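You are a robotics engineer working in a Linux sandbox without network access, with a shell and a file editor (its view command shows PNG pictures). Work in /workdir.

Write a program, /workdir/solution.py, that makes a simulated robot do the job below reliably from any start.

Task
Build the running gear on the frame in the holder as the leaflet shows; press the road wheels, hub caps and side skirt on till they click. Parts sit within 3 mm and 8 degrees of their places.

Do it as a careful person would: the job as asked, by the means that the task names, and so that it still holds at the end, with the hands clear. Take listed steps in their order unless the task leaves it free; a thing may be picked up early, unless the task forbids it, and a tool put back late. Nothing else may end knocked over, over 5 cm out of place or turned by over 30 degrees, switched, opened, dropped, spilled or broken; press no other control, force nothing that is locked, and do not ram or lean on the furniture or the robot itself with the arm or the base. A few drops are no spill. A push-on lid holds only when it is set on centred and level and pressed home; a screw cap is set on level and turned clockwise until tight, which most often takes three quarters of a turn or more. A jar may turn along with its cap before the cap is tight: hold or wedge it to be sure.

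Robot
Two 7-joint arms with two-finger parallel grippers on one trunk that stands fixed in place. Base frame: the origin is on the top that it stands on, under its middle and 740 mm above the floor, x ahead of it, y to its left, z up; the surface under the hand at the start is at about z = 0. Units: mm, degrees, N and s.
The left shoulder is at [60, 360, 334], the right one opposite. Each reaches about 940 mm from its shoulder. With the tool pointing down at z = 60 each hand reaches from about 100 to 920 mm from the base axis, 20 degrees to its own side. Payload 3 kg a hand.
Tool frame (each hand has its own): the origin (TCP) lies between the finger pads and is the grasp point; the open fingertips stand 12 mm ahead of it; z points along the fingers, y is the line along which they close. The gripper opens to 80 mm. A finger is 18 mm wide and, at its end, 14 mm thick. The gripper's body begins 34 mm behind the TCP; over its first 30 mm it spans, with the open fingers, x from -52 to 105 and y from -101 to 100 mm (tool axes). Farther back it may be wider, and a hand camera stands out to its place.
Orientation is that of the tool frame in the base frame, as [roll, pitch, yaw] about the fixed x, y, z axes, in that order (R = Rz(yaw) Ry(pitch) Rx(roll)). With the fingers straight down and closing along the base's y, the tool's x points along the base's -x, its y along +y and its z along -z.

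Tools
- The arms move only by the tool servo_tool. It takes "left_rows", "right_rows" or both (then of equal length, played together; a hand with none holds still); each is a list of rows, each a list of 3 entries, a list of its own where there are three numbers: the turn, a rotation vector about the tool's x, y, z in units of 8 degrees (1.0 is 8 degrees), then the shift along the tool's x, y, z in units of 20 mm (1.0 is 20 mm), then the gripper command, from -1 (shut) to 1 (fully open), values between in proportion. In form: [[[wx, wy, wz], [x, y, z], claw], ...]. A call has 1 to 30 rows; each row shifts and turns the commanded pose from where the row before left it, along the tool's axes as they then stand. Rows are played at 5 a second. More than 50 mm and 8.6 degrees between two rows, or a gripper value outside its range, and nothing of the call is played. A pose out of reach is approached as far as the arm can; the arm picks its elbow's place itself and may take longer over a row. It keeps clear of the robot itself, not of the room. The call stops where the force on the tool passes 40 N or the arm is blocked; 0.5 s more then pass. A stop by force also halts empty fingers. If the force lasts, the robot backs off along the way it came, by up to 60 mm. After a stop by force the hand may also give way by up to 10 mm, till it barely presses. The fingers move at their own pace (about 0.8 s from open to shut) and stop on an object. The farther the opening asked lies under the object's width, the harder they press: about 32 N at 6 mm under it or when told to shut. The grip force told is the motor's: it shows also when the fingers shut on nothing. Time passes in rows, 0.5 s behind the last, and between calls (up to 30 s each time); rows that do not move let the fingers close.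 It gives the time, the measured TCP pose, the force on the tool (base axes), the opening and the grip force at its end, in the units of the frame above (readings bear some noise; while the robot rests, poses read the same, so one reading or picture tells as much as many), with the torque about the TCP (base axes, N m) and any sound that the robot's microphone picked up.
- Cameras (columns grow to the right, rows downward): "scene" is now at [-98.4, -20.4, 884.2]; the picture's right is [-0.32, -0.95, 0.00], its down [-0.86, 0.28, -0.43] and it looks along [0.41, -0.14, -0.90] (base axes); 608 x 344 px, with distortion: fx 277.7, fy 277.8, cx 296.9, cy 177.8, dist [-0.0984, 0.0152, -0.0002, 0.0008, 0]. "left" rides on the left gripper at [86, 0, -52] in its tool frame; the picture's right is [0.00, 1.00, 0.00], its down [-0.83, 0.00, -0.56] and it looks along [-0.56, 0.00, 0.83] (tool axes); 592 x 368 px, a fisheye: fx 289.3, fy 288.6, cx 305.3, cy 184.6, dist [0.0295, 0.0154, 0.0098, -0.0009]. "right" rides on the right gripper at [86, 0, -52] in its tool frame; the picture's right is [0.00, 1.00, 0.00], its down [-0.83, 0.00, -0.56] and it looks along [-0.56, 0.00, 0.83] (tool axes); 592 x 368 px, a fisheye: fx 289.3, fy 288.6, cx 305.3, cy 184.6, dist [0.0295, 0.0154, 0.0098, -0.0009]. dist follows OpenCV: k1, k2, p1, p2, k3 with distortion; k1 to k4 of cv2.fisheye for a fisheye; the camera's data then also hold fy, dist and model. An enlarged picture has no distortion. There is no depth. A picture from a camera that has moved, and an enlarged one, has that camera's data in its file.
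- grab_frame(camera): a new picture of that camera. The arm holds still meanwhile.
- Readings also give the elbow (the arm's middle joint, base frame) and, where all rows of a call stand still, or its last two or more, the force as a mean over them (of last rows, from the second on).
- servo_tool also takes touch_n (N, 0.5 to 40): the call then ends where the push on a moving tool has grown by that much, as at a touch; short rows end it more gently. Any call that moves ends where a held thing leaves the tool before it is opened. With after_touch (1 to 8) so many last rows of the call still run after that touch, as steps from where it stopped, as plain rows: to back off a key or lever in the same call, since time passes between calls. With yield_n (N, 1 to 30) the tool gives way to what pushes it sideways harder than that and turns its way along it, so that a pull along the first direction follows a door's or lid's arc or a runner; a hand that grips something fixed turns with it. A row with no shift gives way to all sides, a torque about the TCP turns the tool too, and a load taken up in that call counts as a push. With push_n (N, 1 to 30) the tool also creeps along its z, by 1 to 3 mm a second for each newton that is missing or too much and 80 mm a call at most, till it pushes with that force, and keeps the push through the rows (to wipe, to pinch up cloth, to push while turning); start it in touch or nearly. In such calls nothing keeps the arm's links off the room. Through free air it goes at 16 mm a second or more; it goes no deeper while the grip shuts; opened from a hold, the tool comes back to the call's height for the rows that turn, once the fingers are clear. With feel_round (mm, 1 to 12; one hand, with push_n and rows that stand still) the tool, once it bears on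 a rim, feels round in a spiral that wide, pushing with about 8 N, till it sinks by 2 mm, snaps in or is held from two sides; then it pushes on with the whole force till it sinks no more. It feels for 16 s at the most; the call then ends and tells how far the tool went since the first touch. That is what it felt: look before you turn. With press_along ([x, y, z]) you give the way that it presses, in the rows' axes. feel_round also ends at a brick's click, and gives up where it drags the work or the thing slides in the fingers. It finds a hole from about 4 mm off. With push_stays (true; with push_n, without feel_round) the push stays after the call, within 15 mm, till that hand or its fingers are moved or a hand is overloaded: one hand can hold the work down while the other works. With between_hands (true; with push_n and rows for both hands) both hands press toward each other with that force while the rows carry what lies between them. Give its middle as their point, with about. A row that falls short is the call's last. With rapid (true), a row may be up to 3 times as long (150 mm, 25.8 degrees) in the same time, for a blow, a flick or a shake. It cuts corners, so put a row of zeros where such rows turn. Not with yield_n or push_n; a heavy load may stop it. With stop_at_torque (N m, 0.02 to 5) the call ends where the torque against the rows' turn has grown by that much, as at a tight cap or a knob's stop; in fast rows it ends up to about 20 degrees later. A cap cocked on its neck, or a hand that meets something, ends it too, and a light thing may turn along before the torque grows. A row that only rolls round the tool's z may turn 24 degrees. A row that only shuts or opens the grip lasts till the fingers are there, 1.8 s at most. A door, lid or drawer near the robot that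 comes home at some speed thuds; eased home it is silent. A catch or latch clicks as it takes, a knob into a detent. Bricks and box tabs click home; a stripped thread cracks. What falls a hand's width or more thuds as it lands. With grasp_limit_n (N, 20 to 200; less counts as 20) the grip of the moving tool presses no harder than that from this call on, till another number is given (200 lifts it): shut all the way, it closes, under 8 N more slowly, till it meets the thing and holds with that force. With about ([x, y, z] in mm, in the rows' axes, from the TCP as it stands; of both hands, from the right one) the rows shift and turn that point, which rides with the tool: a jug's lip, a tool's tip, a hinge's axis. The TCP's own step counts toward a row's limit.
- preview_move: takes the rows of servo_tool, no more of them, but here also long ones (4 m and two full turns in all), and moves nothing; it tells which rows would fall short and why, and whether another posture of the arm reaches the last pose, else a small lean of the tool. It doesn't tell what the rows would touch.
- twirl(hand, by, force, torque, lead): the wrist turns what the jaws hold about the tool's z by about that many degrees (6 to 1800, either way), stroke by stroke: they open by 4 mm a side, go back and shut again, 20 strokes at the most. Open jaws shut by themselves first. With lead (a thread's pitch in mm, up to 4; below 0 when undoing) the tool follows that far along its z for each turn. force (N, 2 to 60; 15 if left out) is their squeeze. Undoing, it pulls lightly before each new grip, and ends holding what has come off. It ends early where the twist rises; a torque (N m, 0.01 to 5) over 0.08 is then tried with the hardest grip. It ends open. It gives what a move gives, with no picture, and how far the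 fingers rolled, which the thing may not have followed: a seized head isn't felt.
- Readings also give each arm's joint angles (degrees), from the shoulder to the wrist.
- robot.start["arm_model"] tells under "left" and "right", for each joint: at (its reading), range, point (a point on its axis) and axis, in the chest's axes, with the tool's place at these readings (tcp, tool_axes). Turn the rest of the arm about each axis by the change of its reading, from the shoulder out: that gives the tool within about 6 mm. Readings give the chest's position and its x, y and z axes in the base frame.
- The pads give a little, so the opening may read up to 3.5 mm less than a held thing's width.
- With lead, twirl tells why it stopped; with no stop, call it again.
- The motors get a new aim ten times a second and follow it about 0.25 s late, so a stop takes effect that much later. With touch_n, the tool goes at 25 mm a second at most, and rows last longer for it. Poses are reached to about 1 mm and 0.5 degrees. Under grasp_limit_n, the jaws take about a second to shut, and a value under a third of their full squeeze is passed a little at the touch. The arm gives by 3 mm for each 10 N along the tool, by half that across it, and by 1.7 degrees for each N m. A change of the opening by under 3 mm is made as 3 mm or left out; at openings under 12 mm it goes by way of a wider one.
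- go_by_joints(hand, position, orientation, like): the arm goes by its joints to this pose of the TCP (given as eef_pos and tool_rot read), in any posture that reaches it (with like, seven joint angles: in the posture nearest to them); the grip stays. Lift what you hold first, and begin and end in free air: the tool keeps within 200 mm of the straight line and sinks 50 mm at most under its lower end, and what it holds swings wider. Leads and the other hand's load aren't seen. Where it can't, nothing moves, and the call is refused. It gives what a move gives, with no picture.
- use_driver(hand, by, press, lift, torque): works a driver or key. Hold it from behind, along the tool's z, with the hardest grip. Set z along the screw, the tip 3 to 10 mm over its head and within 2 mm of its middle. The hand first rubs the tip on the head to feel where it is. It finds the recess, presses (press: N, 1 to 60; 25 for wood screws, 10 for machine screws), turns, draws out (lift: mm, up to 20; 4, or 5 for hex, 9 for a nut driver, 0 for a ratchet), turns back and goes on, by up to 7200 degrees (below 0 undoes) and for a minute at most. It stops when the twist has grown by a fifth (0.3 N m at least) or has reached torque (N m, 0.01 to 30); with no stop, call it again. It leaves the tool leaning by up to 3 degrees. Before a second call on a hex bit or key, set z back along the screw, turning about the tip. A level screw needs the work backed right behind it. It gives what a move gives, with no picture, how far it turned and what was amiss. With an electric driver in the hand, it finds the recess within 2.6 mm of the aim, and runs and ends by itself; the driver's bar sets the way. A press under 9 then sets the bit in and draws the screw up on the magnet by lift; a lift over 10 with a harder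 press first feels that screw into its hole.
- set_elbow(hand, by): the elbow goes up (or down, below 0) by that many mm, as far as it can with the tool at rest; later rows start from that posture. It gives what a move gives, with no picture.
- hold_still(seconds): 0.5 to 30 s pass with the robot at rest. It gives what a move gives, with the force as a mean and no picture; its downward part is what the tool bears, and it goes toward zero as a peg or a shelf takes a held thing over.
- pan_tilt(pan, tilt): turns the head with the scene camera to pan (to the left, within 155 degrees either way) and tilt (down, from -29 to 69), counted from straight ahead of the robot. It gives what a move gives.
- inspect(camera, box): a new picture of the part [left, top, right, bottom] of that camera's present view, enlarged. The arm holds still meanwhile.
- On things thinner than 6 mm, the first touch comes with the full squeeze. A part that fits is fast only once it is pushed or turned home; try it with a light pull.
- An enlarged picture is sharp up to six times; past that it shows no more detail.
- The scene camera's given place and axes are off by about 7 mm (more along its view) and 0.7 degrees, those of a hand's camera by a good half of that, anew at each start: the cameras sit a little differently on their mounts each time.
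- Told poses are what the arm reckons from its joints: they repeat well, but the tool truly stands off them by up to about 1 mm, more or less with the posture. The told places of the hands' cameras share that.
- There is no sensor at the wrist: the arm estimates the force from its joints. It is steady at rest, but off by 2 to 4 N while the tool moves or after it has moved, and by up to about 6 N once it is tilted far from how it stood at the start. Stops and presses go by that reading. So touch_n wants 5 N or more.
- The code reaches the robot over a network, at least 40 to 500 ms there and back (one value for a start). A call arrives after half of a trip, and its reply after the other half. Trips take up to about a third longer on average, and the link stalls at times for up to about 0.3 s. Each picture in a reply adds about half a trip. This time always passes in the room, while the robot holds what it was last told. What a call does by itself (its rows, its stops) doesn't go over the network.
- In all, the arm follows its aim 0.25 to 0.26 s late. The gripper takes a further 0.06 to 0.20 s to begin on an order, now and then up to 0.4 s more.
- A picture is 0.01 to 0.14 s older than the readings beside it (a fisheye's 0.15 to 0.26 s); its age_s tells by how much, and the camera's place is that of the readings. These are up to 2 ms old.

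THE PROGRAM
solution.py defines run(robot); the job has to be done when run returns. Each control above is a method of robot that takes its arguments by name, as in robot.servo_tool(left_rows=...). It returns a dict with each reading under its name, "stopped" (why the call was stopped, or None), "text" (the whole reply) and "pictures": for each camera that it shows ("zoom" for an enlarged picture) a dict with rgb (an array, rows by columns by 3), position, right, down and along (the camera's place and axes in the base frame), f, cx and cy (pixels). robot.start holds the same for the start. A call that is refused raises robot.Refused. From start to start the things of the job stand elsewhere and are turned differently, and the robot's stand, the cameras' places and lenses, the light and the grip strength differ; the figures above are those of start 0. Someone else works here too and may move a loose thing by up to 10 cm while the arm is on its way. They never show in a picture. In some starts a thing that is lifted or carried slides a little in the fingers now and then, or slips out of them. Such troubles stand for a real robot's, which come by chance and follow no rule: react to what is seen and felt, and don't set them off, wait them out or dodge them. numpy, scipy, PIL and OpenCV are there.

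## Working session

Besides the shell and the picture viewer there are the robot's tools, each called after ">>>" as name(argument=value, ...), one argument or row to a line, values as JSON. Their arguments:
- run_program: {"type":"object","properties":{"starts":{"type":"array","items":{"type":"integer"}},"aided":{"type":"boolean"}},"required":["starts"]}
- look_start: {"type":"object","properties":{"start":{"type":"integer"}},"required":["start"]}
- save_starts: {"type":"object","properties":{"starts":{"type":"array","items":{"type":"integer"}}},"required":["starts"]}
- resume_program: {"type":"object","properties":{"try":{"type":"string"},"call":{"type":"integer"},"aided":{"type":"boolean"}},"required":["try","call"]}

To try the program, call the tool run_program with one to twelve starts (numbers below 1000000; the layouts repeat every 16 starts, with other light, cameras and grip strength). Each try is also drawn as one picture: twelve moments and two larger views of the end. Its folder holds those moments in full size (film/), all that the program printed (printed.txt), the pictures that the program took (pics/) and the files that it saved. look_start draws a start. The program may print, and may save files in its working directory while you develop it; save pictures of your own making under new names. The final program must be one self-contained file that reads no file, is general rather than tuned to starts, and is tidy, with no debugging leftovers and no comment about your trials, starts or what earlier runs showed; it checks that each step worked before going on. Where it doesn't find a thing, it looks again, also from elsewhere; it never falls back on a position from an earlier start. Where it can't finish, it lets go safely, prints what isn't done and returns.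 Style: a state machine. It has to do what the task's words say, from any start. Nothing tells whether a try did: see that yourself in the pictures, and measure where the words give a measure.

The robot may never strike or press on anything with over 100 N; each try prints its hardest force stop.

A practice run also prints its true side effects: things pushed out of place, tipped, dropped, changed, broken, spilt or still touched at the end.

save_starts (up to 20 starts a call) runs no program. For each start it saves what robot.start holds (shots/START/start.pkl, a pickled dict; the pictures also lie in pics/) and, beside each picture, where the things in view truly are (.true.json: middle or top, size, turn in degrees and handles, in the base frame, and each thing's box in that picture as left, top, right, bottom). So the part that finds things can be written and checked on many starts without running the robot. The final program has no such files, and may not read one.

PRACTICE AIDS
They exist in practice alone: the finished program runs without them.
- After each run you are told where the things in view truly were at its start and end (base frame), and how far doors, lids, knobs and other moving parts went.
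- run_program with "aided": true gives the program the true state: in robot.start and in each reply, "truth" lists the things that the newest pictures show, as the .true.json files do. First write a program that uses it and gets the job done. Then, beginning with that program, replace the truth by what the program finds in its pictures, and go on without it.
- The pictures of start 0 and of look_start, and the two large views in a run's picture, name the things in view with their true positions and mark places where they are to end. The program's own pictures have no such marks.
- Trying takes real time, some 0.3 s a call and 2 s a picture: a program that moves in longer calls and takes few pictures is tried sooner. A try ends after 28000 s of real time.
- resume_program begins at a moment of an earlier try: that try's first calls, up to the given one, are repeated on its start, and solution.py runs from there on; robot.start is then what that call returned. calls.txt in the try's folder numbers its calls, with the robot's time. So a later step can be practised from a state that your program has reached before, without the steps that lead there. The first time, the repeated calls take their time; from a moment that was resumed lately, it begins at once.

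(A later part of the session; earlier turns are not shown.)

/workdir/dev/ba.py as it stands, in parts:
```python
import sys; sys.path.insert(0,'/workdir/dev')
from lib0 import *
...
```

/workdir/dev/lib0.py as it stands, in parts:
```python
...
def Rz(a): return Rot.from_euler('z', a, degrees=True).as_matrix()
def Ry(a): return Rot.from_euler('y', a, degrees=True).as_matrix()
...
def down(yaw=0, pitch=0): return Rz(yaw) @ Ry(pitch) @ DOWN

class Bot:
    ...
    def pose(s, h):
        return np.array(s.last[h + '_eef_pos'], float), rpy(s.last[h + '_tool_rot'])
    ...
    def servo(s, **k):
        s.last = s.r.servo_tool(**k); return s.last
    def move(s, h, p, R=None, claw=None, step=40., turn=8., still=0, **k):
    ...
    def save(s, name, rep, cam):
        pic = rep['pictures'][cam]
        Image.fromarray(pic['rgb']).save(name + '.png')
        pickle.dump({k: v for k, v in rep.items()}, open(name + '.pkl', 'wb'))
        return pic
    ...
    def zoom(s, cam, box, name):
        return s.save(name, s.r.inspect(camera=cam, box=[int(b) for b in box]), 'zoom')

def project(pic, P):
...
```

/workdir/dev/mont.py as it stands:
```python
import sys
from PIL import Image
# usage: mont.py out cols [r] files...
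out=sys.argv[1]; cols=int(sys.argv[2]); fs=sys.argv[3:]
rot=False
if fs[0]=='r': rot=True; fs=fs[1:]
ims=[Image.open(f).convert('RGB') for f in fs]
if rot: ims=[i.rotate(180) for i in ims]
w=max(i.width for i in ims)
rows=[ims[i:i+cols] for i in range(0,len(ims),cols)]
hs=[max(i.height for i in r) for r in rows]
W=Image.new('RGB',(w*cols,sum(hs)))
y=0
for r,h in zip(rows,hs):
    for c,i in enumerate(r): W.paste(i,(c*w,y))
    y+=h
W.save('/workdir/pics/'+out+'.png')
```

>>> run_program(
  starts=[4],
  aided=true,
)

```text
start 4: the program ran to its end; ended at 52 s after 39 calls; force stops 1, the hardest at 40 N; side effects: none; picture: runs/006_start4/film.png
truly, at the start (base frame, mm): smooth idler middle [317.0, 344.0, 14.0], turned -70.0 degrees; toothed sprocket middle [482.0, -399.0, 14.0], turned -96.0 degrees; moulded track middle [199.0, -12.0, 10.0], turned 113.0 degrees; big road wheel middle [230.0, 235.0, 14.0], turned -70.0 degrees; big road wheel middle [305.0, 263.0, 14.0], turned -70.0 degrees; big road wheel middle [380.0, 291.0, 14.0], turned -70.0 degrees; big road wheel middle [370.0, -316.0, 14.0], turned -96.0 degrees; big road wheel middle [450.0, -324.0, 14.0], turned -96.0 degrees; big road wheel middle [529.0, -332.0, 14.0], turned -96.0 degrees; hub cap middle [242.0, 316.0, 11.0], turned -70.0 degrees; hub cap middle [402.0, -391.0, 11.0], turned -96.0 degrees; side skirt middle [497.0, 62.0, 6.0], turned -95.0 degrees; leaflet middle [648.0, -10.0, 133.0], turned -90.0 degrees; track side frame middle [380.0, -10.0, 25.0], turned -90.0 degrees; blue kitting tray middle [292.0, 297.0, 7.0], turned -70.0 degrees; blue kitting tray middle [446.0, -360.0, 7.0], turned -96.0 degrees
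truly, at the end (base frame, mm): smooth idler middle [317.0, 344.0, 14.0], turned -70.0 degrees; toothed sprocket middle [482.0, -399.0, 14.0], turned -96.0 degrees; moulded track middle [199.0, -12.0, 10.0], turned 113.0 degrees; big road wheel middle [230.0, 235.0, 14.0], turned -70.0 degrees; big road wheel middle [305.0, 263.0, 14.0], turned -70.0 degrees; big road wheel middle [380.0, 291.0, 14.0], turned -70.0 degrees; big road wheel middle [370.0, -316.0, 14.0], turned -96.0 degrees; big road wheel middle [369.0, -30.0, 23.0], turned -97.0 degrees; big road wheel middle [529.0, -332.0, 14.0], turned -96.0 degrees; hub cap middle [242.0, 316.0, 11.0], turned -70.0 degrees; side skirt middle [497.0, 62.0, 6.0], turned -95.0 degrees; track side frame middle [380.0, -10.0, 25.0], turned -90.0 degrees; blue kitting tray middle [292.0, 297.0, 7.0], turned -70.0 degrees; leaflet middle [648.0, -10.0, 133.0], turned -90.0 degrees; blue kitting tray middle [446.0, -360.0, 7.0], turned -96.0 degrees
stopped None t 30.1
move right [369 -30  50] -> [369.2 -30.5  49.6] rot err [0.  0.  0.2] F [1.9, 0.0, -1.9] gap 31.1 stopped None t 31.3
move right [369 -30  44] -> [368.9 -30.2  43.7] rot err [0.  0.  0.1] F [1.1, 0.9, -1.6] gap 31.1 stopped None t 33.0
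move right [369 -30  42] -> [368.9 -30.3  41.7] rot err [0.  0.  0.1] F [0.9, 0.4, -1.9] gap 31.1 stopped None t 34.3
move right [369 -30  40] -> [368.9 -30.5  39.9] rot err [0.  0.  0.1] F [1.0, 0.0, -1.7] gap 31.1 stopped None t 35.7
move right [369 -30  38] -> [368.7 -30.2  38.1] rot err [0.  0.  0.1] F [0.1, -0.1, -0.9] gap 31.1 stopped None t 37.0
move right [369 -30  36] -> [368.8 -30.2  35.8] rot err [0.  0.  0.1] F [0.7, 0.2, -2.1] gap 31.1 stopped None t 38.3
move right [369 -30  34] -> [368.7 -30.3  33.8] rot err [0.  0.  0.1] F [0.6, 0.1, -1.6] gap 31.1 stopped None t 39.7
move right [369 -30  32] -> [369.  -30.2  31.8] rot err [0.  0.  0.1] F [0.5, 0.4, -1.6] gap 31.1 stopped None t 41.0
move right [369 -30  30] -> [369.1 -30.1  30.8] rot err [0.  0.  0.2] F [0.6, -0.2, 1.2] gap 31.1 stopped None t 42.4
move right [369 -30  28] -> [369.4 -29.9  30.7] rot err [ 0.  -0.1  0.2] F [-0.7, -1.1, 6.7] gap 31.1 stopped None t 43.7
move right [369 -30  26] -> [369.3 -29.9  30.6] rot err [ 0.1 -0.1  0.2] F [-0.2, -2.5, 12.3] gap 31.1 stopped None t 45.1
move right [369 -30  24] -> [369.4 -29.9  30.5] rot err [ 0.1 -0.1  0.2] F [-0.8, -3.1, 15.2] gap 31.1 stopped None t 46.4
   TEXT ['heard: snap', 'stops so far: 1, the hardest at 40 N', 'stopped in row 2 (right hand): the force on the tool passed its limit at 40 N (the readings are from after the stop); the commanded pose is now the measured one']
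move right [369 -30  22] -> [368.4 -30.2  27.9] rot err [ 0.  -0.2 -0. ] F [0.6, -2.1, -1.1] gap 30.9 stopped stopped in row 2 (right hand): the force on the tool passed its limit at 40 N (the readings are from after the stop); the commanded pose is now the measured one t 47.5
   TEXT ['stops so far: 1, the hardest at 40 N']
move right [368.4 -30.2  27.9] -> [368.7 -29.8  27.8] rot err [0. 0. 0.] F [0.0, -1.3, -1.8] gap 39.9 stopped None t 49.8
   TEXT ['stops so far: 1, the hardest at 40 N']
move right [369 -30  80] -> [368.8 -29.8  78.7] rot err [0. 0. 0.] F [0.2, -0.6, -1.0] gap 39.9 stopped None t 50.9
[([230.0, 235.0, 14.0], -70.0, 0), ([305.0, 263.0, 14.0], -70.0, 0), ([380.0, 291.0, 14.0], -70.0, 0), ([370.0, -316.0, 14.0], -96.0, 0), ([369.0, -30.0, 23.0], -97.0, 0), ([529.0, -332.0, 14.0], -96.0, 0)]
```

```bash
cd /workdir/runs/006_start4; cat printed.txt | cut -c1-300; python3 ../../dev/mont.py a 3 r side0z.png side1z.png under.png held0.png held1.png hover.png seated.png after.png side1.png
```

```text
move right [ 450 -324  150] -> [ 449.7 -324.   149.6] rot err [-0.  -0.1 -0.4] F [0.0, 1.3, -2.5] gap 50.0 stopped None t 3.0
move right [ 450 -324   50] -> [ 450.1 -323.7   49.6] rot err [-0.1 -0.1 -0.1] F [-0.7, 0.1, -0.5] gap 50.0 stopped None t 4.4
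move right [ 450 -324   20] -> [ 450.1 -324.1   20. ] rot err [-0.  -0.1 -0.1] F [-0.3, -0.1, -1.8] gap 50.0 stopped None t 6.3
move right [ 450 -324   20] -> [ 449.9 -324.1   20. ] rot err [-0.1 -0.1 -0.1] F [-0.3, -0.2, -1.8] gap 31.1 stopped None t 8.2
36.7
move right [ 450 -324  100] -> [ 449.4 -324.3   99.8] rot err [-0.1 -0.1 -0.1] F [0.9, -0.4, -2.0] gap 31.0 stopped None t 9.9
move right [ 380 -100  220] -> [379.3 -99.9 220.2] rot err [-0.   0.  -0.2] F [-0.6, -1.6, -1.6] gap 31.1 stopped None t 12.6
move left [380 140 180] -> [379.4 139.9 180.4] rot err [-0.23 -0.1   0.11] F [0.4, -0.7, 1.3] gap 80.0 stopped None t 15.9
move right [ 380 -100  220] -> [ 379.8 -100.5  219.9] rot err [ 0.1 -0.2 -0.3] F [-0.2, -0.3, -2.6] gap 31.1 stopped None t 20.3
move right [380 -80 240] -> [379.5 -79.8 239.4] rot err [-0.02 -0.    0.28] F [-2.1, -0.9, -1.2] gap 31.1 stopped None t 24.9
move left [400 330 230] -> [399.9 330.6 230.7] rot err [-0.  -0.2  0. ] F [-0.5, -0.2, -0.1] gap 80.0 stopped None t 28.1
move right [369 -30 100] -> [368.3 -30.1  99.6] rot err [0.  0.  0.1] F [0.3, -0.2, -0.9] gap 31.1 stopped None t 30.1
move right [369 -30  50] -> [369.2 -30.5  49.6] rot err [0.  0.  0.2] F [1.9, 0.0, -1.9] gap 31.1 stopped None t 31.3
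move right [369 -30  44] -> [368.9 -30.2  43.7] rot err [0.  0.  0.1] F [1.1, 0.9, -1.6] gap 31.1 stopped None t 33.0
move right [369 -30  42] -> [368.9 -30.3  41.7] rot err [0.  0.  0.1] F [0.9, 0.4, -1.9] gap 31.1 stopped None t 34.3
move right [369 -30  40] -> [368.9 -30.5  39.9] rot err [0.  0.  0.1] F [1.0, 0.0, -1.7] gap 31.1 stopped None t 35.7
move right [369 -30  38] -> [368.7 -30.2  38.1] rot err [0.  0.  0.1] F [0.1, -0.1, -0.9] gap 31.1 stopped None t 37.0
move right [369 -30  36] -> [368.8 -30.2  35.8] rot err [0.  0.  0.1] F [0.7, 0.2, -2.1] gap 31.1 stopped None t 38.3
move right [369 -30  34] -> [368.7 -30.3  33.8] rot err [0.  0.  0.1] F [0.6, 0.1, -1.6] gap 31.1 stopped None t 39.7
move right [369 -30  32] -> [369.  -30.2  31.8] rot err [0.  0.  0.1] F [0.5, 0.4, -1.6] gap 31.1 stopped None t 41.0
move right [369 -30  30] -> [369.1 -30.1  30.8] rot err [0.  0.  0.2] F [0.6, -0.2, 1.2] gap 31.1 stopped None t 42.4
move right [369 -30  28] -> [369.4 -29.9  30.7] rot err [ 0.  -0.1  0.2] F [-0.7, -1.1, 6.7] gap 31.1 stopped None t 43.7
move right [369 -30  26] -> [369.3 -29.9  30.6] rot err [ 0.1 -0.1  0.2] F [-0.2, -2.5, 12.3] gap 31.1 stopped None t 45.1
move right [369 -30  24] -> [369.4 -29.9  30.5] rot err [ 0.1 -0.1  0.2] F [-0.8, -3.1, 15.2] gap 31.1 stopped None t 46.4
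   TEXT ['heard: snap', 'stops so far: 1, the hardest at 40 N', 'stopped in row 2 (right hand): the force on the tool passed its limit at 40 N (the readings are from after the stop); the commanded pose is now the measured one']
move right [369 -30  22] -> [368.4 -30.2  27.9] rot err [ 0.  -0.2 -0. ] F [0.6, -2.1, -1.1] gap 30.9 stopped stopped in row 2 (right hand): the force on the tool passed its limit at 40 N (the readings are from after the stop); the commanded pose is now the measured one t 47.5
   TEXT ['stops so far: 1, the hardest at 40 N']
move right [368.4 -30.2  27.9] -> [368.7 -29.8  27.8] rot err [0. 0. 0.] F [0.0, -1.3, -1.8] gap 39.9 stopped None t 49.8
   TEXT ['stops so far: 1, the hardest at 40 N']
move right [369 -30  80] -> [368.8 -29.8  78.7] rot err [0. 0. 0.] F [0.2, -0.6, -1.0] gap 39.9 stopped None t 50.9
[([230.0, 235.0, 14.0], -70.0, 0), ([305.0, 263.0, 14.0], -70.0, 0), ([380.0, 291.0, 14.0], -70.0, 0), ([370.0, -316.0, 14.0], -96.0, 0), ([369.0, -30.0, 23.0], -97.0, 0), ([529.0, -332.0, 14.0], -96.0, 0)]
```

View /workdir/pics/a.png

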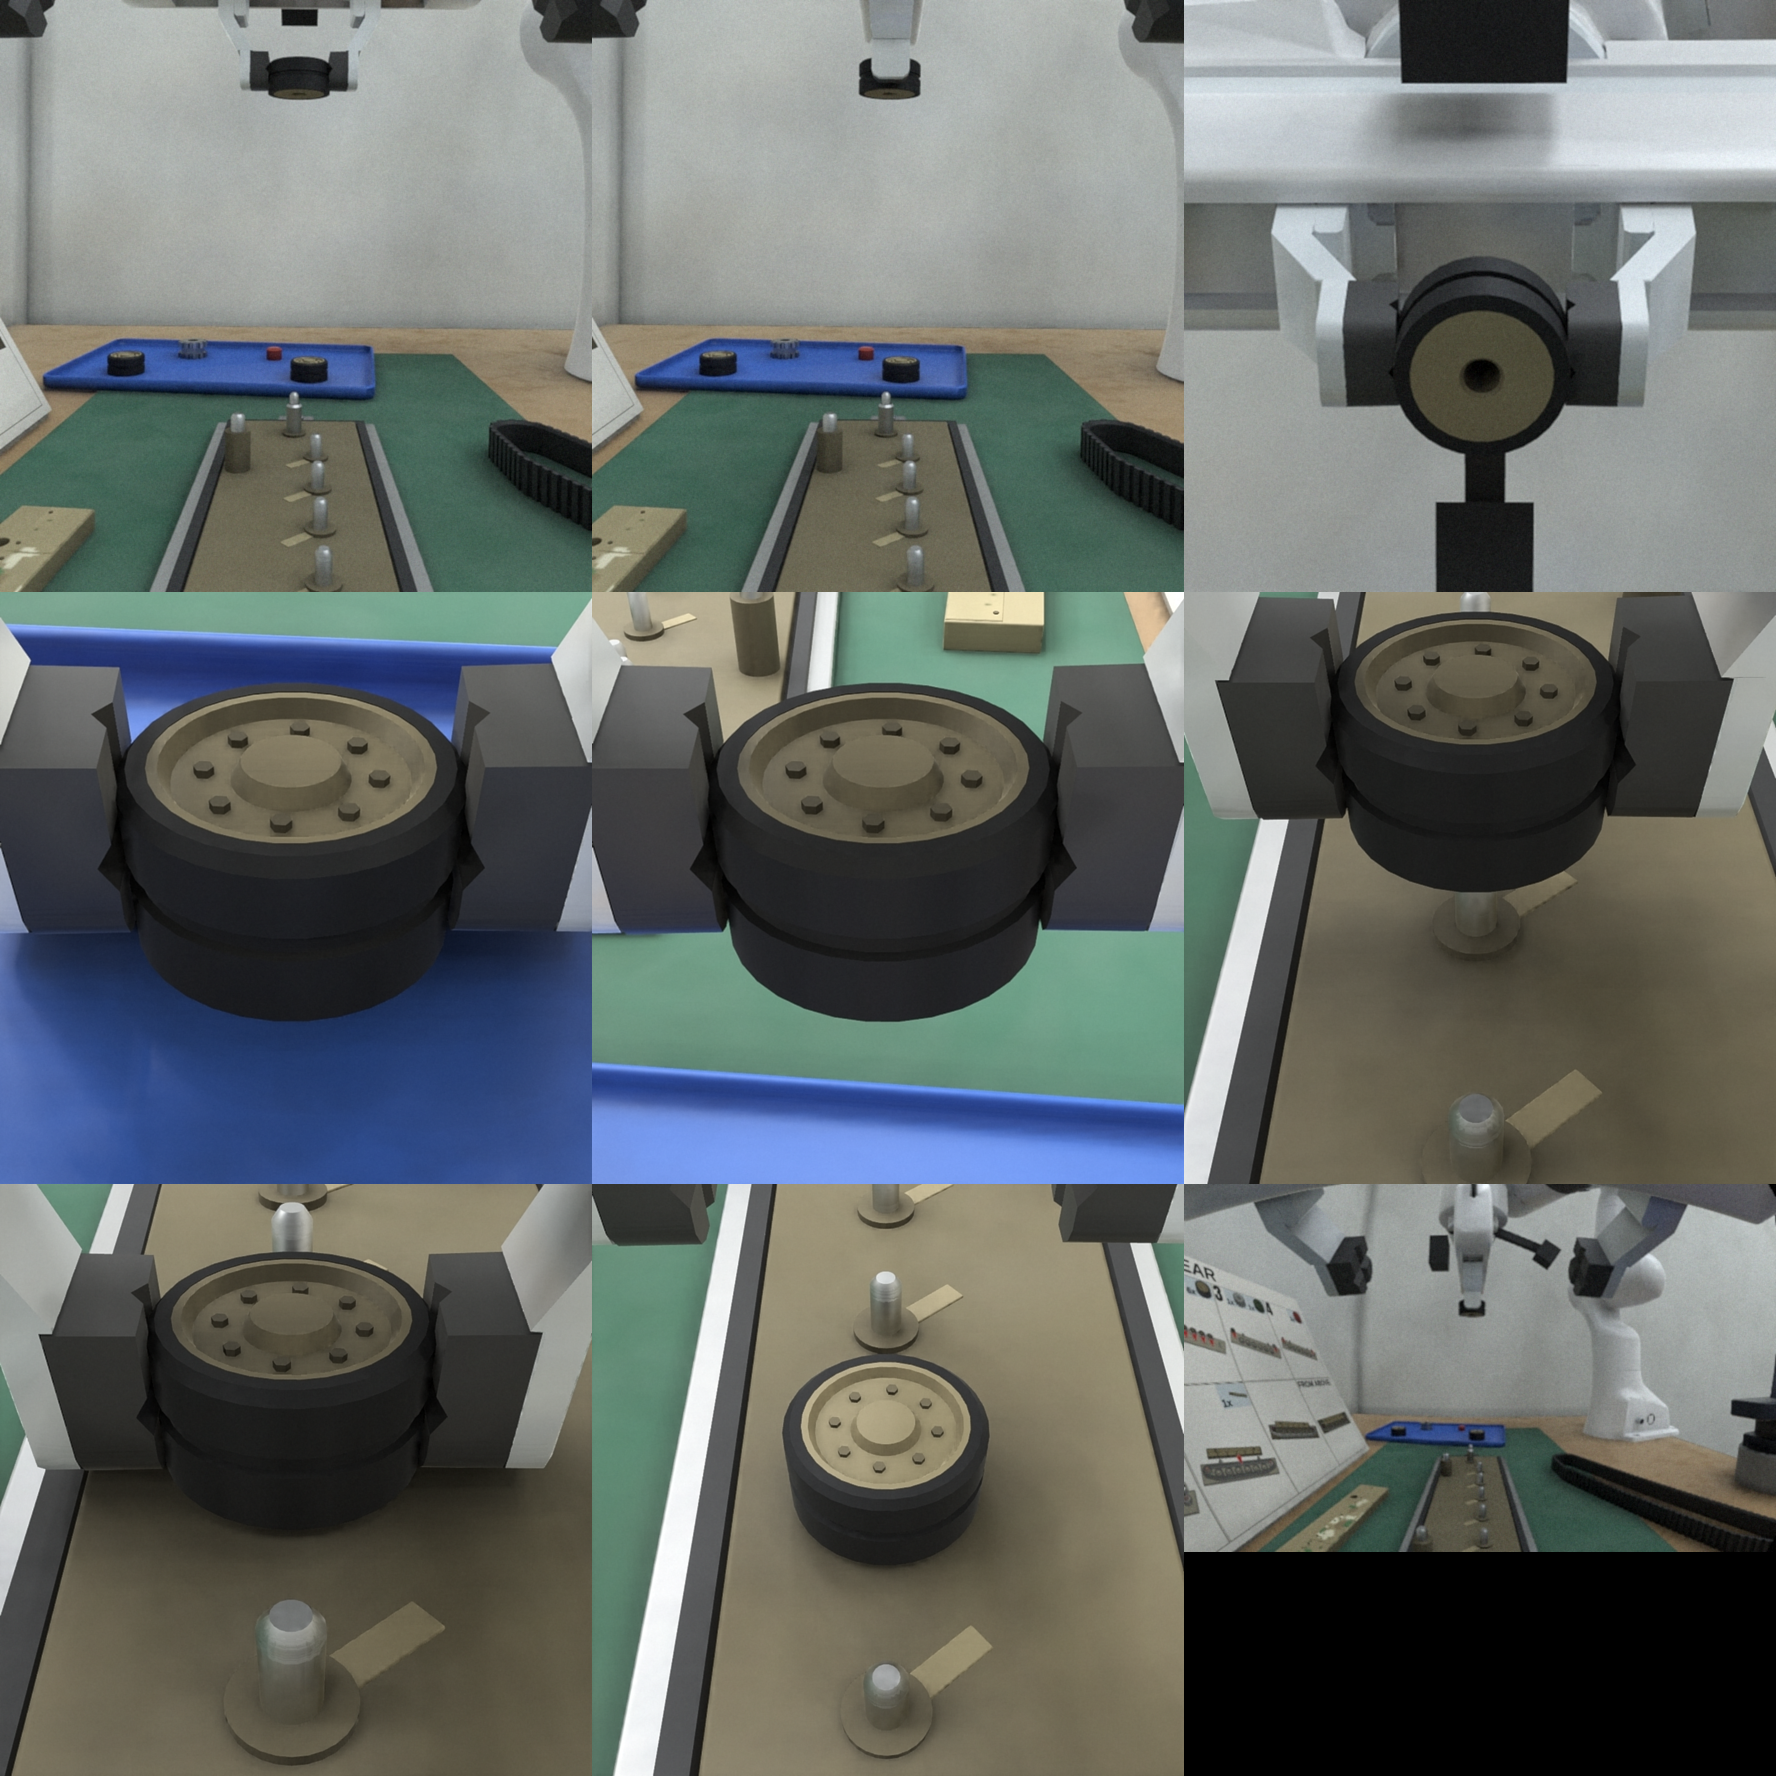

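```bash
cd /workdir && cat >> dev/lib0.py <<'EOF'

def rays(pic, uv):
    uv = np.atleast_2d(np.asarray(uv, float))
    x = (uv[:, 0] - pic['cx']) / pic['f']; y = (uv[:, 1] - pic['cy']) / pic.get('fy', pic['f'])
    m = pic.get('model')
    if m == 'fisheye':
        td = np.hypot(x, y) + 1e-12; t = td.copy(); k = pic['dist']
        for _ in range(12): t = td / (1 + k[0]*t**2 + k[1]*t**4 + k[2]*t**6 + k[3]*t**8)
        d = np.stack([x / td * np.sin(t), y / td * np.sin(t), np.cos(t)], -1)
    else:
        if m == 'radial':
            x, y = cv2.undistortPoints(np.stack([x, y], -1)[:, None], np.eye(3), np.asarray(pic['dist']))[:, 0].T
        d = np.stack([x, y, np.ones_like(x)], -1)
    return d @ np.stack([pic['right'], pic['down'], pic['along']])
def on_plane(pic, uv, z):
    d = rays(pic, uv); return pic['position'] + d * ((z - pic['position'][2]) / d[:, 2])[:, None]
def ortho(pic, x0, x1, y0, y1, z, s):
    X, Y = np.meshgrid(np.arange(x1, x0, -s), np.arange(y1, y0, -s), indexing='ij')
    uv = project(pic, np.stack([X, Y, X * 0 + z], -1).reshape(-1, 3)).reshape(*X.shape, 2).astype(np.float32)
    return cv2.remap(pic['rgb'], uv[..., 0], uv[..., 1], cv2.INTER_CUBIC)
EOF
cat > /tmp/a.py <<'EOF'
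import sys; sys.path.insert(0,'/workdir/dev')
from lib0 import *
ims=[]
for s in (0,12):
    pic=pickle.load(open(f'/workdir/shots/{s}/start.pkl','rb'))['pictures']['scene']
    im=ortho(pic,-200,1000,-900,900,0,2).copy()
    for x in range(-200,1000,100): cv2.line(im,(0,(1000-x)//2),(900,(1000-x)//2),(255,255,0),1); cv2.putText(im,str(x),(2,(1000-x)//2-2),0,.4,(255,0,0))
    for y in range(-900,900,100): cv2.line(im,((900-y)//2,0),((900-y)//2,600),(255,255,0),1); cv2.putText(im,str(y),((900-y)//2+2,12),0,.4,(255,0,0))
    ims.append(im)
Image.fromarray(np.hstack(ims)).save('/workdir/pics/a.png')
EOF
python3 /tmp/a.py
cat > dev/e4.py <<'EOF'
def scan(b, robot, h, P, yaws, lean=0, az=0):
    out = ''
    for yaw in yaws:
        p0, R0 = b.cmd[h]
        R = Rz(az) @ Ry(lean) @ Rz(-az) @ down(yaw)
        mid = np.array(P, float) + [0, 0, 70]
        rows = []
        # turn about z first by the chosen way round
        rows += [[[0, 0, -(yaw - b.yaw) / 8], [0, 0, 0], 0]]
        rows += b.rows(p0, down(yaw), mid, R, 0, n=1) + b.rows(mid, R, P, R, 0, n=1)
        t = robot.preview_move(**{h + '_rows': rows})['text']
        out += '#' if 'every row' in t else 'o' if 'another posture' in t else '.'
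    return out
def run(robot):
    b = Bot(robot)
    b.move('right', [400, -450, 450], down(0))
    b.move('left', [330, -150, 150], down(-90)); b.yaw = -90
    print(b.last['left_joint angles'], b.last['right_joint angles'])
    yaws = list(range(-270, 45, 30))
    print(yaws)
    for P in ([195, -261, 20], [233, -334, 18], [198, -285, 20], [246, -361, 18], [221, -283, 20], [295, -381, 18], [275, -264, 20], [313, -337, 20], [213, -180, 20], [300, -420, 20], [160, -230, 20], [210, -360, 20], [260,-450,20]):
        print('other', P, scan(b, robot, 'left', P, yaws))
    b.move('left', [400, 0, 250], down(-90))
    b.move('left', [400, 450, 450], down(0))
    b.move('right', [400, -250, 150], down(90)); b.yaw = 90
    print(b.last['left_joint angles'], b.last['right_joint angles'])
    for P in ([195, -261, 20], [233, -334, 18], [246, -361, 18], [221, -283, 20], [295, -381, 18], [275, -264, 20], [313, -337, 20], [213, -180, 20]):
        az = np.degrees(np.arctan2(P[1] + 360, P[0] - 60))
        for lean in (0, 15, 30):
            print('own', P, lean, scan(b, robot, 'right', P, [az - 30, az, az + 90, az + 180], lean, az))
EOF
cat dev/lib0.py dev/e4.py > solution.py
```

```text
(no output)
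```

View /workdir/pics/a.png

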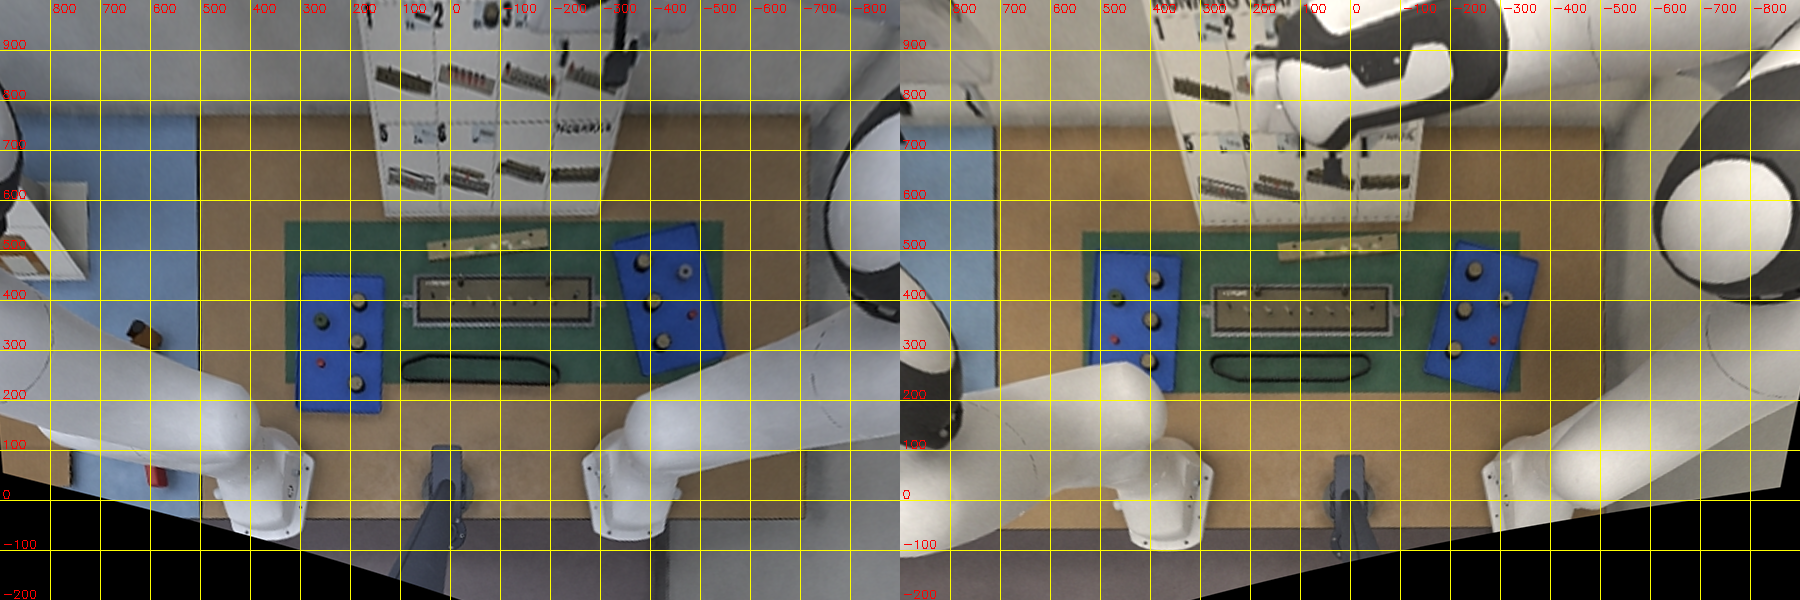

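```bash
cd /workdir && sed -i 's/\[400, -450, 450\]/[400, -380, 450]/; s/\[400, 450, 450\]/[400, 380, 450]/' dev/e4.py && cat dev/lib0.py dev/e4.py > solution.py
```

```text
(no output)
```

>>> run_program(
  starts=[4],
  aided=true,
)

```text
start 4: the program ran to its end; ended at 69 s after 244 calls; force stops 0; side effects: none; picture: runs/007_start4/film.png
truly, at the start (base frame, mm): smooth idler middle [317.0, 344.0, 14.0], turned -70.0 degrees; toothed sprocket middle [482.0, -399.0, 14.0], turned -96.0 degrees; moulded track middle [199.0, -12.0, 10.0], turned 113.0 degrees; big road wheel middle [230.0, 235.0, 14.0], turned -70.0 degrees; big road wheel middle [305.0, 263.0, 14.0], turned -70.0 degrees; big road wheel middle [380.0, 291.0, 14.0], turned -70.0 degrees; big road wheel middle [370.0, -316.0, 14.0], turned -96.0 degrees; big road wheel middle [450.0, -324.0, 14.0], turned -96.0 degrees; big road wheel middle [529.0, -332.0, 14.0], turned -96.0 degrees; hub cap middle [242.0, 316.0, 11.0], turned -70.0 degrees; hub cap middle [402.0, -391.0, 11.0], turned -96.0 degrees; side skirt middle [497.0, 62.0, 6.0], turned -95.0 degrees; leaflet middle [648.0, -10.0, 133.0], turned -90.0 degrees; track side frame middle [380.0, -10.0, 25.0], turned -90.0 degrees; blue kitting tray middle [292.0, 297.0, 7.0], turned -70.0 degrees; blue kitting tray middle [446.0, -360.0, 7.0], turned -96.0 degrees
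truly, at the end (base frame, mm): smooth idler middle [317.0, 344.0, 14.0], turned -70.0 degrees; toothed sprocket middle [482.0, -399.0, 14.0], turned -96.0 degrees; moulded track middle [199.0, -12.0, 10.0], turned 113.0 degrees; big road wheel middle [230.0, 235.0, 14.0], turned -70.0 degrees; big road wheel middle [305.0, 263.0, 14.0], turned -70.0 degrees; big road wheel middle [380.0, 291.0, 14.0], turned -70.0 degrees; big road wheel middle [370.0, -316.0, 14.0], turned -96.0 degrees; big road wheel middle [450.0, -324.0, 14.0], turned -96.0 degrees; big road wheel middle [529.0, -332.0, 14.0], turned -96.0 degrees; hub cap middle [242.0, 316.0, 11.0], turned -70.0 degrees; hub cap middle [402.0, -391.0, 11.0], turned -96.0 degrees; side skirt middle [497.0, 62.0, 6.0], turned -95.0 degrees; blue kitting tray middle [446.0, -360.0, 7.0], turned -96.0 degrees; track side frame middle [380.0, -10.0, 25.0], turned -90.0 degrees; leaflet middle [648.0, -10.0, 133.0], turned -90.0 degrees
move right [ 400 -380  450] -> [ 399.9 -380.   450.2] rot err [-0.1 -0.   0. ] F [-0.4, 0.7, -3.2] gap 80.0 stopped None t 2.6
move left [ 330 -150  150] -> [ 329.7 -150.5  150.7] rot err [0.1 0.3 0.1] F [-0.3, 1.0, 0.6] gap 80.0 stopped None t 6.8
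[31.8, 22.8, 30.8, 120.7, -17.7, 41.1, -15.8] [12.8, -40.8, -11.8, 137.7, -7.8, 82.6, 4.9]
[-270, -240, -210, -180, -150, -120, -90, -60, -30, 0, 30]
other [195, -261, 20] ...###.....
other [233, -334, 18] ..###......
other [198, -285, 20] ...###.....
other [246, -361, 18] ..###..o...
other [221, -283, 20] ...###.....
other [295, -381, 18] ###########
other [275, -264, 20] ###########
other [313, -337, 20] ###########
other [213, -180, 20] ###########
other [300, -420, 20] ...........
other [160, -230, 20] ....###....
other [210, -360, 20] ...........
other [260, -450, 20] ...........
move left [400   0 250] -> [399.8   0.4 251.3] rot err [ 0.2 -0.2  0.1] F [-0.4, 0.2, 0.4] gap 80.0 stopped None t 40.9
move left [400 380 450] -> [399.3 380.7 451.5] rot err [-0.  -0.1 -0.1] F [-0.7, -0.3, 0.1] gap 80.0 stopped None t 44.0
move right [ 400 -250  150] -> [ 400.9 -250.1  150.3] rot err [-0.2  0.1 -0.3] F [-0.7, -1.1, -1.8] gap 80.0 stopped None t 47.1
[-13.2, -40.4, 7.2, 137.9, 4.6, 82.3, -8.3] [41.1, -12.1, -25.8, 163.3, -11.3, 28.3, -64.5]
own [195, -261, 20] 0 ...o
own [195, -261, 20] 15 ...o
own [195, -261, 20] 30 ##.o
own [233, -334, 18] 0 ...o
own [233, -334, 18] 15 o..o
own [233, -334, 18] 30 ####
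own [246, -361, 18] 0 ...o
own [246, -361, 18] 15 o..o
own [246, -361, 18] 30 ####
own [221, -283, 20] 0 ...o
own [221, -283, 20] 15 o..o
own [221, -283, 20] 30 ####
own [295, -381, 18] 0 oooo
own [295, -381, 18] 15 ###o
own [295, -381, 18] 30 ####
own [275, -264, 20] 0 oooo
own [275, -264, 20] 15 ####
own [275, -264, 20] 30 ####
own [313, -337, 20] 0 ###o
own [313, -337, 20] 15 ####
own [313, -337, 20] 30 ####
own [213, -180, 20] 0 oooo
own [213, -180, 20] 15 ###o
own [213, -180, 20] 30 ####
```

```bash
cd /workdir/runs/007_start4; cat printed.txt | cut -c1-200
```

```text
move right [ 400 -380  450] -> [ 399.9 -380.   450.2] rot err [-0.1 -0.   0. ] F [-0.4, 0.7, -3.2] gap 80.0 stopped None t 2.6
move left [ 330 -150  150] -> [ 329.7 -150.5  150.7] rot err [0.1 0.3 0.1] F [-0.3, 1.0, 0.6] gap 80.0 stopped None t 6.8
[31.8, 22.8, 30.8, 120.7, -17.7, 41.1, -15.8] [12.8, -40.8, -11.8, 137.7, -7.8, 82.6, 4.9]
[-270, -240, -210, -180, -150, -120, -90, -60, -30, 0, 30]
other [195, -261, 20] ...###.....
other [233, -334, 18] ..###......
other [198, -285, 20] ...###.....
other [246, -361, 18] ..###..o...
other [221, -283, 20] ...###.....
other [295, -381, 18] ###########
other [275, -264, 20] ###########
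other [313, -337, 20] ###########
other [213, -180, 20] ###########
other [300, -420, 20] ...........
other [160, -230, 20] ....###....
other [210, -360, 20] ...........
other [260, -450, 20] ...........
move left [400   0 250] -> [399.8   0.4 251.3] rot err [ 0.2 -0.2  0.1] F [-0.4, 0.2, 0.4] gap 80.0 stopped None t 40.9
move left [400 380 450] -> [399.3 380.7 451.5] rot err [-0.  -0.1 -0.1] F [-0.7, -0.3, 0.1] gap 80.0 stopped None t 44.0
move right [ 400 -250  150] -> [ 400.9 -250.1  150.3] rot err [-0.2  0.1 -0.3] F [-0.7, -1.1, -1.8] gap 80.0 stopped None t 47.1
[-13.2, -40.4, 7.2, 137.9, 4.6, 82.3, -8.3] [41.1, -12.1, -25.8, 163.3, -11.3, 28.3, -64.5]
own [195, -261, 20] 0 ...o
own [195, -261, 20] 15 ...o
own [195, -261, 20] 30 ##.o
own [233, -334, 18] 0 ...o
own [233, -334, 18] 15 o..o
own [233, -334, 18] 30 ####
own [246, -361, 18] 0 ...o
own [246, -361, 18] 15 o..o
own [246, -361, 18] 30 ####
own [221, -283, 20] 0 ...o
own [221, -283, 20] 15 o..o
own [221, -283, 20] 30 ####
own [295, -381, 18] 0 oooo
own [295, -381, 18] 15 ###o
own [295, -381, 18] 30 ####
own [275, -264, 20] 0 oooo
own [275, -264, 20] 15 ####
own [275, -264, 20] 30 ####
own [313, -337, 20] 0 ###o
own [313, -337, 20] 15 ####
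own [313, -337, 20] 30 ####
own [213, -180, 20] 0 oooo
own [213, -180, 20] 15 ###o
own [213, -180, 20] 30 ####
```

```bash
cd /workdir && cat > dev/e5.py <<'EOF'
def gap(g): return g / 40 - 1
def truth(robot, name=''):
    return [(t['name'], t['centre'], t['yaw'], t['tilt']) for t in robot.grab_frame(camera='scene')['truth'] if name in t['name']]
def pick(b, h, P, z, yaw, g, name):
    b.move(h, [P[0], P[1], 120], down(yaw), gap(g))
    b.move(h, [P[0], P[1], z + 45])
    b.zoom(h, [205, 100, 405, 300], name + '_pre')
    b.move(h, [P[0], P[1], z], step=12)
    b.move(h, [P[0], P[1], z], claw=-1)
    b.move(h, [P[0], P[1], 110])
    b.zoom(h, [225, 208, 385, 368], name + '_held')
def probe(b, h, x, y, z0, z1, offs):
    for dx, dy in offs:
        b.move(h, [x + dx, y + dy, z0], step=10)
        print('PROBE', dx, dy); b.move(h, [x + dx, y + dy, z1], step=1, touch_n=7)
        p = b.cmd[h][0]
        b.move(h, [p[0], p[1], z0], step=10)
def press(b, h, n):
    print('PRESS', n)
    b.servo(**{h + '_rows': [[[0,0,0],[0,0,0],b.claw[h]]] * 10}, push_n=n)
    b.cmd[h] = b.pose(h)
    print('  ', b.last[h + '_eef_pos'], b.last[h + '_force'], b.last['time'], [l for l in b.last['text'].split('\n') if not l.startswith(('left', 'right', 'time', 'chest', 'head p'))])
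def release(b, h, g, name):
    p = b.cmd[h][0]
    b.move(h, p, claw=gap(g)); b.move(h, [p[0], p[1], 100], step=20)
    b.zoom(h, [205, 20, 405, 220], name + '_after')
def run(robot):
    b = Bot(robot)
    b.move('left', [400, 400, 300], down(0))
    b.move('right', [430, -100, 300], down(0))
    h = 'right'
    pick(b, h, [435, -379], 20, 90, 50, 'w4')
    b.move(h, [368.5, -30, 100], down(90))
    probe(b, h, 368.5, -30, 46, 29, [(0, 0), (1.5, 0), (2.5, 0), (3.5, 0), (0, 1.5), (0, 2.5), (0, -2.5), (0, 3.5)])
    b.move(h, [368.5, -30, 46]); b.move(h, [368.5, -30, 29], step=1, touch_n=7)
    press(b, h, 24); release(b, h, 40, 'w4')
    pick(b, h, [364, -421], 20, 45, 46, 'sp')
    b.move(h, [380.5, -149, 100], down(90))
    probe(b, h, 380.5, -149, 56, 28, [(0, 0), (2, 0), (3, 0), (0, 2), (0, -3)])
    b.move(h, [380.5, -149, 56]); b.move(h, [380.5, -149, 26], step=1, touch_n=7)
    press(b, h, 15); release(b, h, 40, 'sp')
    b.move(h, [400, -380, 300], down(90))
    h = 'left'
    pick(b, h, [444, 389], 20, -90, 46, 'id')
    b.move(h, [380.5, 129, 100], down(-90))
    probe(b, h, 380.5, 129, 56, 28, [(0, 0), (1.5, 0), (2.5, 0), (0, 1.5), (0, -2.5)])
    b.move(h, [380.5, 129, 56]); b.move(h, [380.5, 129, 26], step=1, touch_n=7)
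    press(b, h, 15); release(b, h, 40, 'id')
    pick(b, h, [364, 392], 19, -45, 34, 'cap')
    b.move(h, [380.5, 129, 100], down(-90))
    probe(b, h, 380.5, 129, 56, 40, [(0, 0), (1.5, 0), (2.5, 0), (0, 1.5), (0, -2.5)])
    b.move(h, [380.5, 129, 56]); b.move(h, [380.5, 129, 40], step=1, touch_n=7)
    press(b, h, 15); press(b, h, 24); release(b, h, 30, 'cap')
    print(truth(robot))
EOF
cat dev/lib0.py dev/e5.py > solution.py
```

```text
(no output)
```

>>> run_program(
  starts=[5],
  aided=true,
)

```text
start 5: the program ran to its end; ended at 262 s after 130 calls; force stops 1, the hardest at 40 N; side effects: none; picture: runs/008_start5/film.png
truly, at the start (base frame, mm): smooth idler middle [444.0, 389.0, 14.0], turned -92.0 degrees; toothed sprocket middle [364.0, -421.0, 14.0], turned -120.0 degrees; moulded track middle [231.0, -29.0, 11.0], turned -76.0 degrees; big road wheel middle [322.0, 321.0, 14.0], turned -92.0 degrees; big road wheel middle [402.0, 318.0, 14.0], turned -92.0 degrees; big road wheel middle [482.0, 315.0, 14.0], turned -92.0 degrees; big road wheel middle [296.0, -298.0, 14.0], turned -120.0 degrees; big road wheel middle [365.0, -339.0, 14.0], turned -120.0 degrees; big road wheel middle [435.0, -379.0, 14.0], turned -120.0 degrees; hub cap middle [364.0, 392.0, 11.0], turned -92.0 degrees; hub cap middle [295.0, -381.0, 11.0], turned -120.0 degrees; side skirt middle [464.0, -3.0, 6.0], turned -84.0 degrees; leaflet middle [644.0, -6.0, 133.0], turned -91.0 degrees; blue kitting tray middle [403.0, 354.0, 7.0], turned -92.0 degrees; track side frame middle [380.0, -10.0, 25.0], turned -90.0 degrees; red tape gun middle [158.0, 704.0, 29.0], turned 10.0 degrees
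truly, at the end (base frame, mm): smooth idler middle [380.0, 128.0, 23.0], turned -92.0 degrees; toothed sprocket middle [381.0, -149.0, 23.0], turned -75.0 degrees; moulded track middle [231.0, -29.0, 11.0], turned -76.0 degrees; big road wheel middle [321.0, 320.0, 14.0], turned -92.0 degrees; big road wheel middle [401.0, 317.0, 14.0], turned -92.0 degrees; big road wheel middle [481.0, 315.0, 14.0], turned -92.0 degrees; big road wheel middle [296.0, -298.0, 14.0], turned -120.0 degrees; big road wheel middle [365.0, -339.0, 14.0], turned -120.0 degrees; big road wheel middle [369.0, -30.0, 23.0], turned -120.0 degrees; hub cap middle [381.0, 129.0, 37.0], turned -135.0 degrees; hub cap middle [295.0, -381.0, 11.0], turned -120.0 degrees; side skirt middle [464.0, -3.0, 6.0], turned -84.0 degrees; track side frame middle [380.0, -10.0, 25.0], turned -90.0 degrees; blue kitting tray middle [402.0, 353.0, 7.0], turned -92.0 degrees; leaflet middle [644.0, -6.0, 133.0], turned -91.0 degrees; blue kitting tray middle [347.0, -370.0, 7.0], turned -120.0 degrees
40. ] -> [380.5 127.   51.2] rot err [-0.1 -0.1  0. ] F [-0.1, -0.2, 1.3] gap 13.9 stopped stopped in row 8 (left hand): the force on the tool changed by as much as was asked; the commanded pose now lies on the row's line, as far along as the tool got t 245.2
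   TEXT ['stops so far: 1, the hardest at 40 N']
move left [380.5 127.   56. ] -> [380.3 127.2  55.5] rot err [ 0.1  0.1 -0.1] F [1.1, -2.3, -1.9] gap 13.9 stopped None t 246.3
   TEXT ['stops so far: 1, the hardest at 40 N']
move left [380.5 129.   56. ] -> [380.6 129.   55.5] rot err [ 0.1 -0.  -0.1] F [-0.8, -2.5, -0.8] gap 13.9 stopped None t 247.3
   TEXT ['stops so far: 1, the hardest at 40 N', "stopped in row 13 (left hand): the force on the tool changed by as much as was asked; the commanded pose now lies on the row's line, as far along as the tool got"]
move left [380.5 129.   40. ] -> [381.1 129.3  45.7] rot err [ 0.1  0.1 -0. ] F [-2.0, -2.1, 1.1] gap 13.9 stopped stopped in row 13 (left hand): the force on the tool changed by as much as was asked; the commanded pose now lies on the row's line, as far along as the tool got t 250.9
PRESS 15
   [381.0, 129.1, 44.3] [-0.5, 3.3, 14.4] 253.8 ['heard: snap', 'stops so far: 1, the hardest at 40 N']
PRESS 24
   [381.3, 129.0, 43.5] [-2.6, 0.9, 18.9] 256.7 ['stops so far: 1, the hardest at 40 N']
   TEXT ['stops so far: 1, the hardest at 40 N']
move left [381.3 129.   43.5] -> [381.  129.   43.3] rot err [0.1 0.1 0. ] F [-0.1, -1.9, -1.7] gap 29.9 stopped None t 258.4
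   TEXT ['stops so far: 1, the hardest at 40 N']
move left [381.3 129.  100. ] -> [380.1 128.3  92.4] rot err [ 0.1 -0.  -0. ] F [-1.6, -0.6, -1.2] gap 29.9 stopped None t 260.0
[('smooth idler', [380.0, 128.0, 23.0], -92.0, 0), ('toothed sprocket', [381.0, -149.0, 23.0], -75.0, 0), ('moulded track', [231.0, -29.0, 11.0], -76.0, 0), ('big road wheel', [321.0, 320.0, 14.0], -92.0, 0), ('big road wheel', [401.0, 317.0, 14.0], -92.0, 0), ('big road wheel', [481.0, 315.0, 14.0], -92.0, 0), ('big road wheel', [296.0, -298.0, 14.0], -120.0, 0), ('big road wheel', [365.0, -339.0, 14.0], -120.0, 0), ('big road wheel', [369.0, -30.0, 23.0], -120.0, 0), ('hub cap', [381.0, 129.0, 37.0], -135.0, 0), ('hub cap', [295.0, -381.0, 11.0], -120.0, 0), ('side skirt', [464.0, -3.0, 6.0], -84.0, 0), ('track side frame', [380.0, -10.0, 25.0], -90.0, 0), ('blue kitting tray', [402.0, 353.0, 7.0], -92.0, 0), ('leaflet', [644.0, -6.0, 133.0], -91.0, 0), ('blue kitting tray', [347.0, -370.0, 7.0], -120.0, 0)]
```

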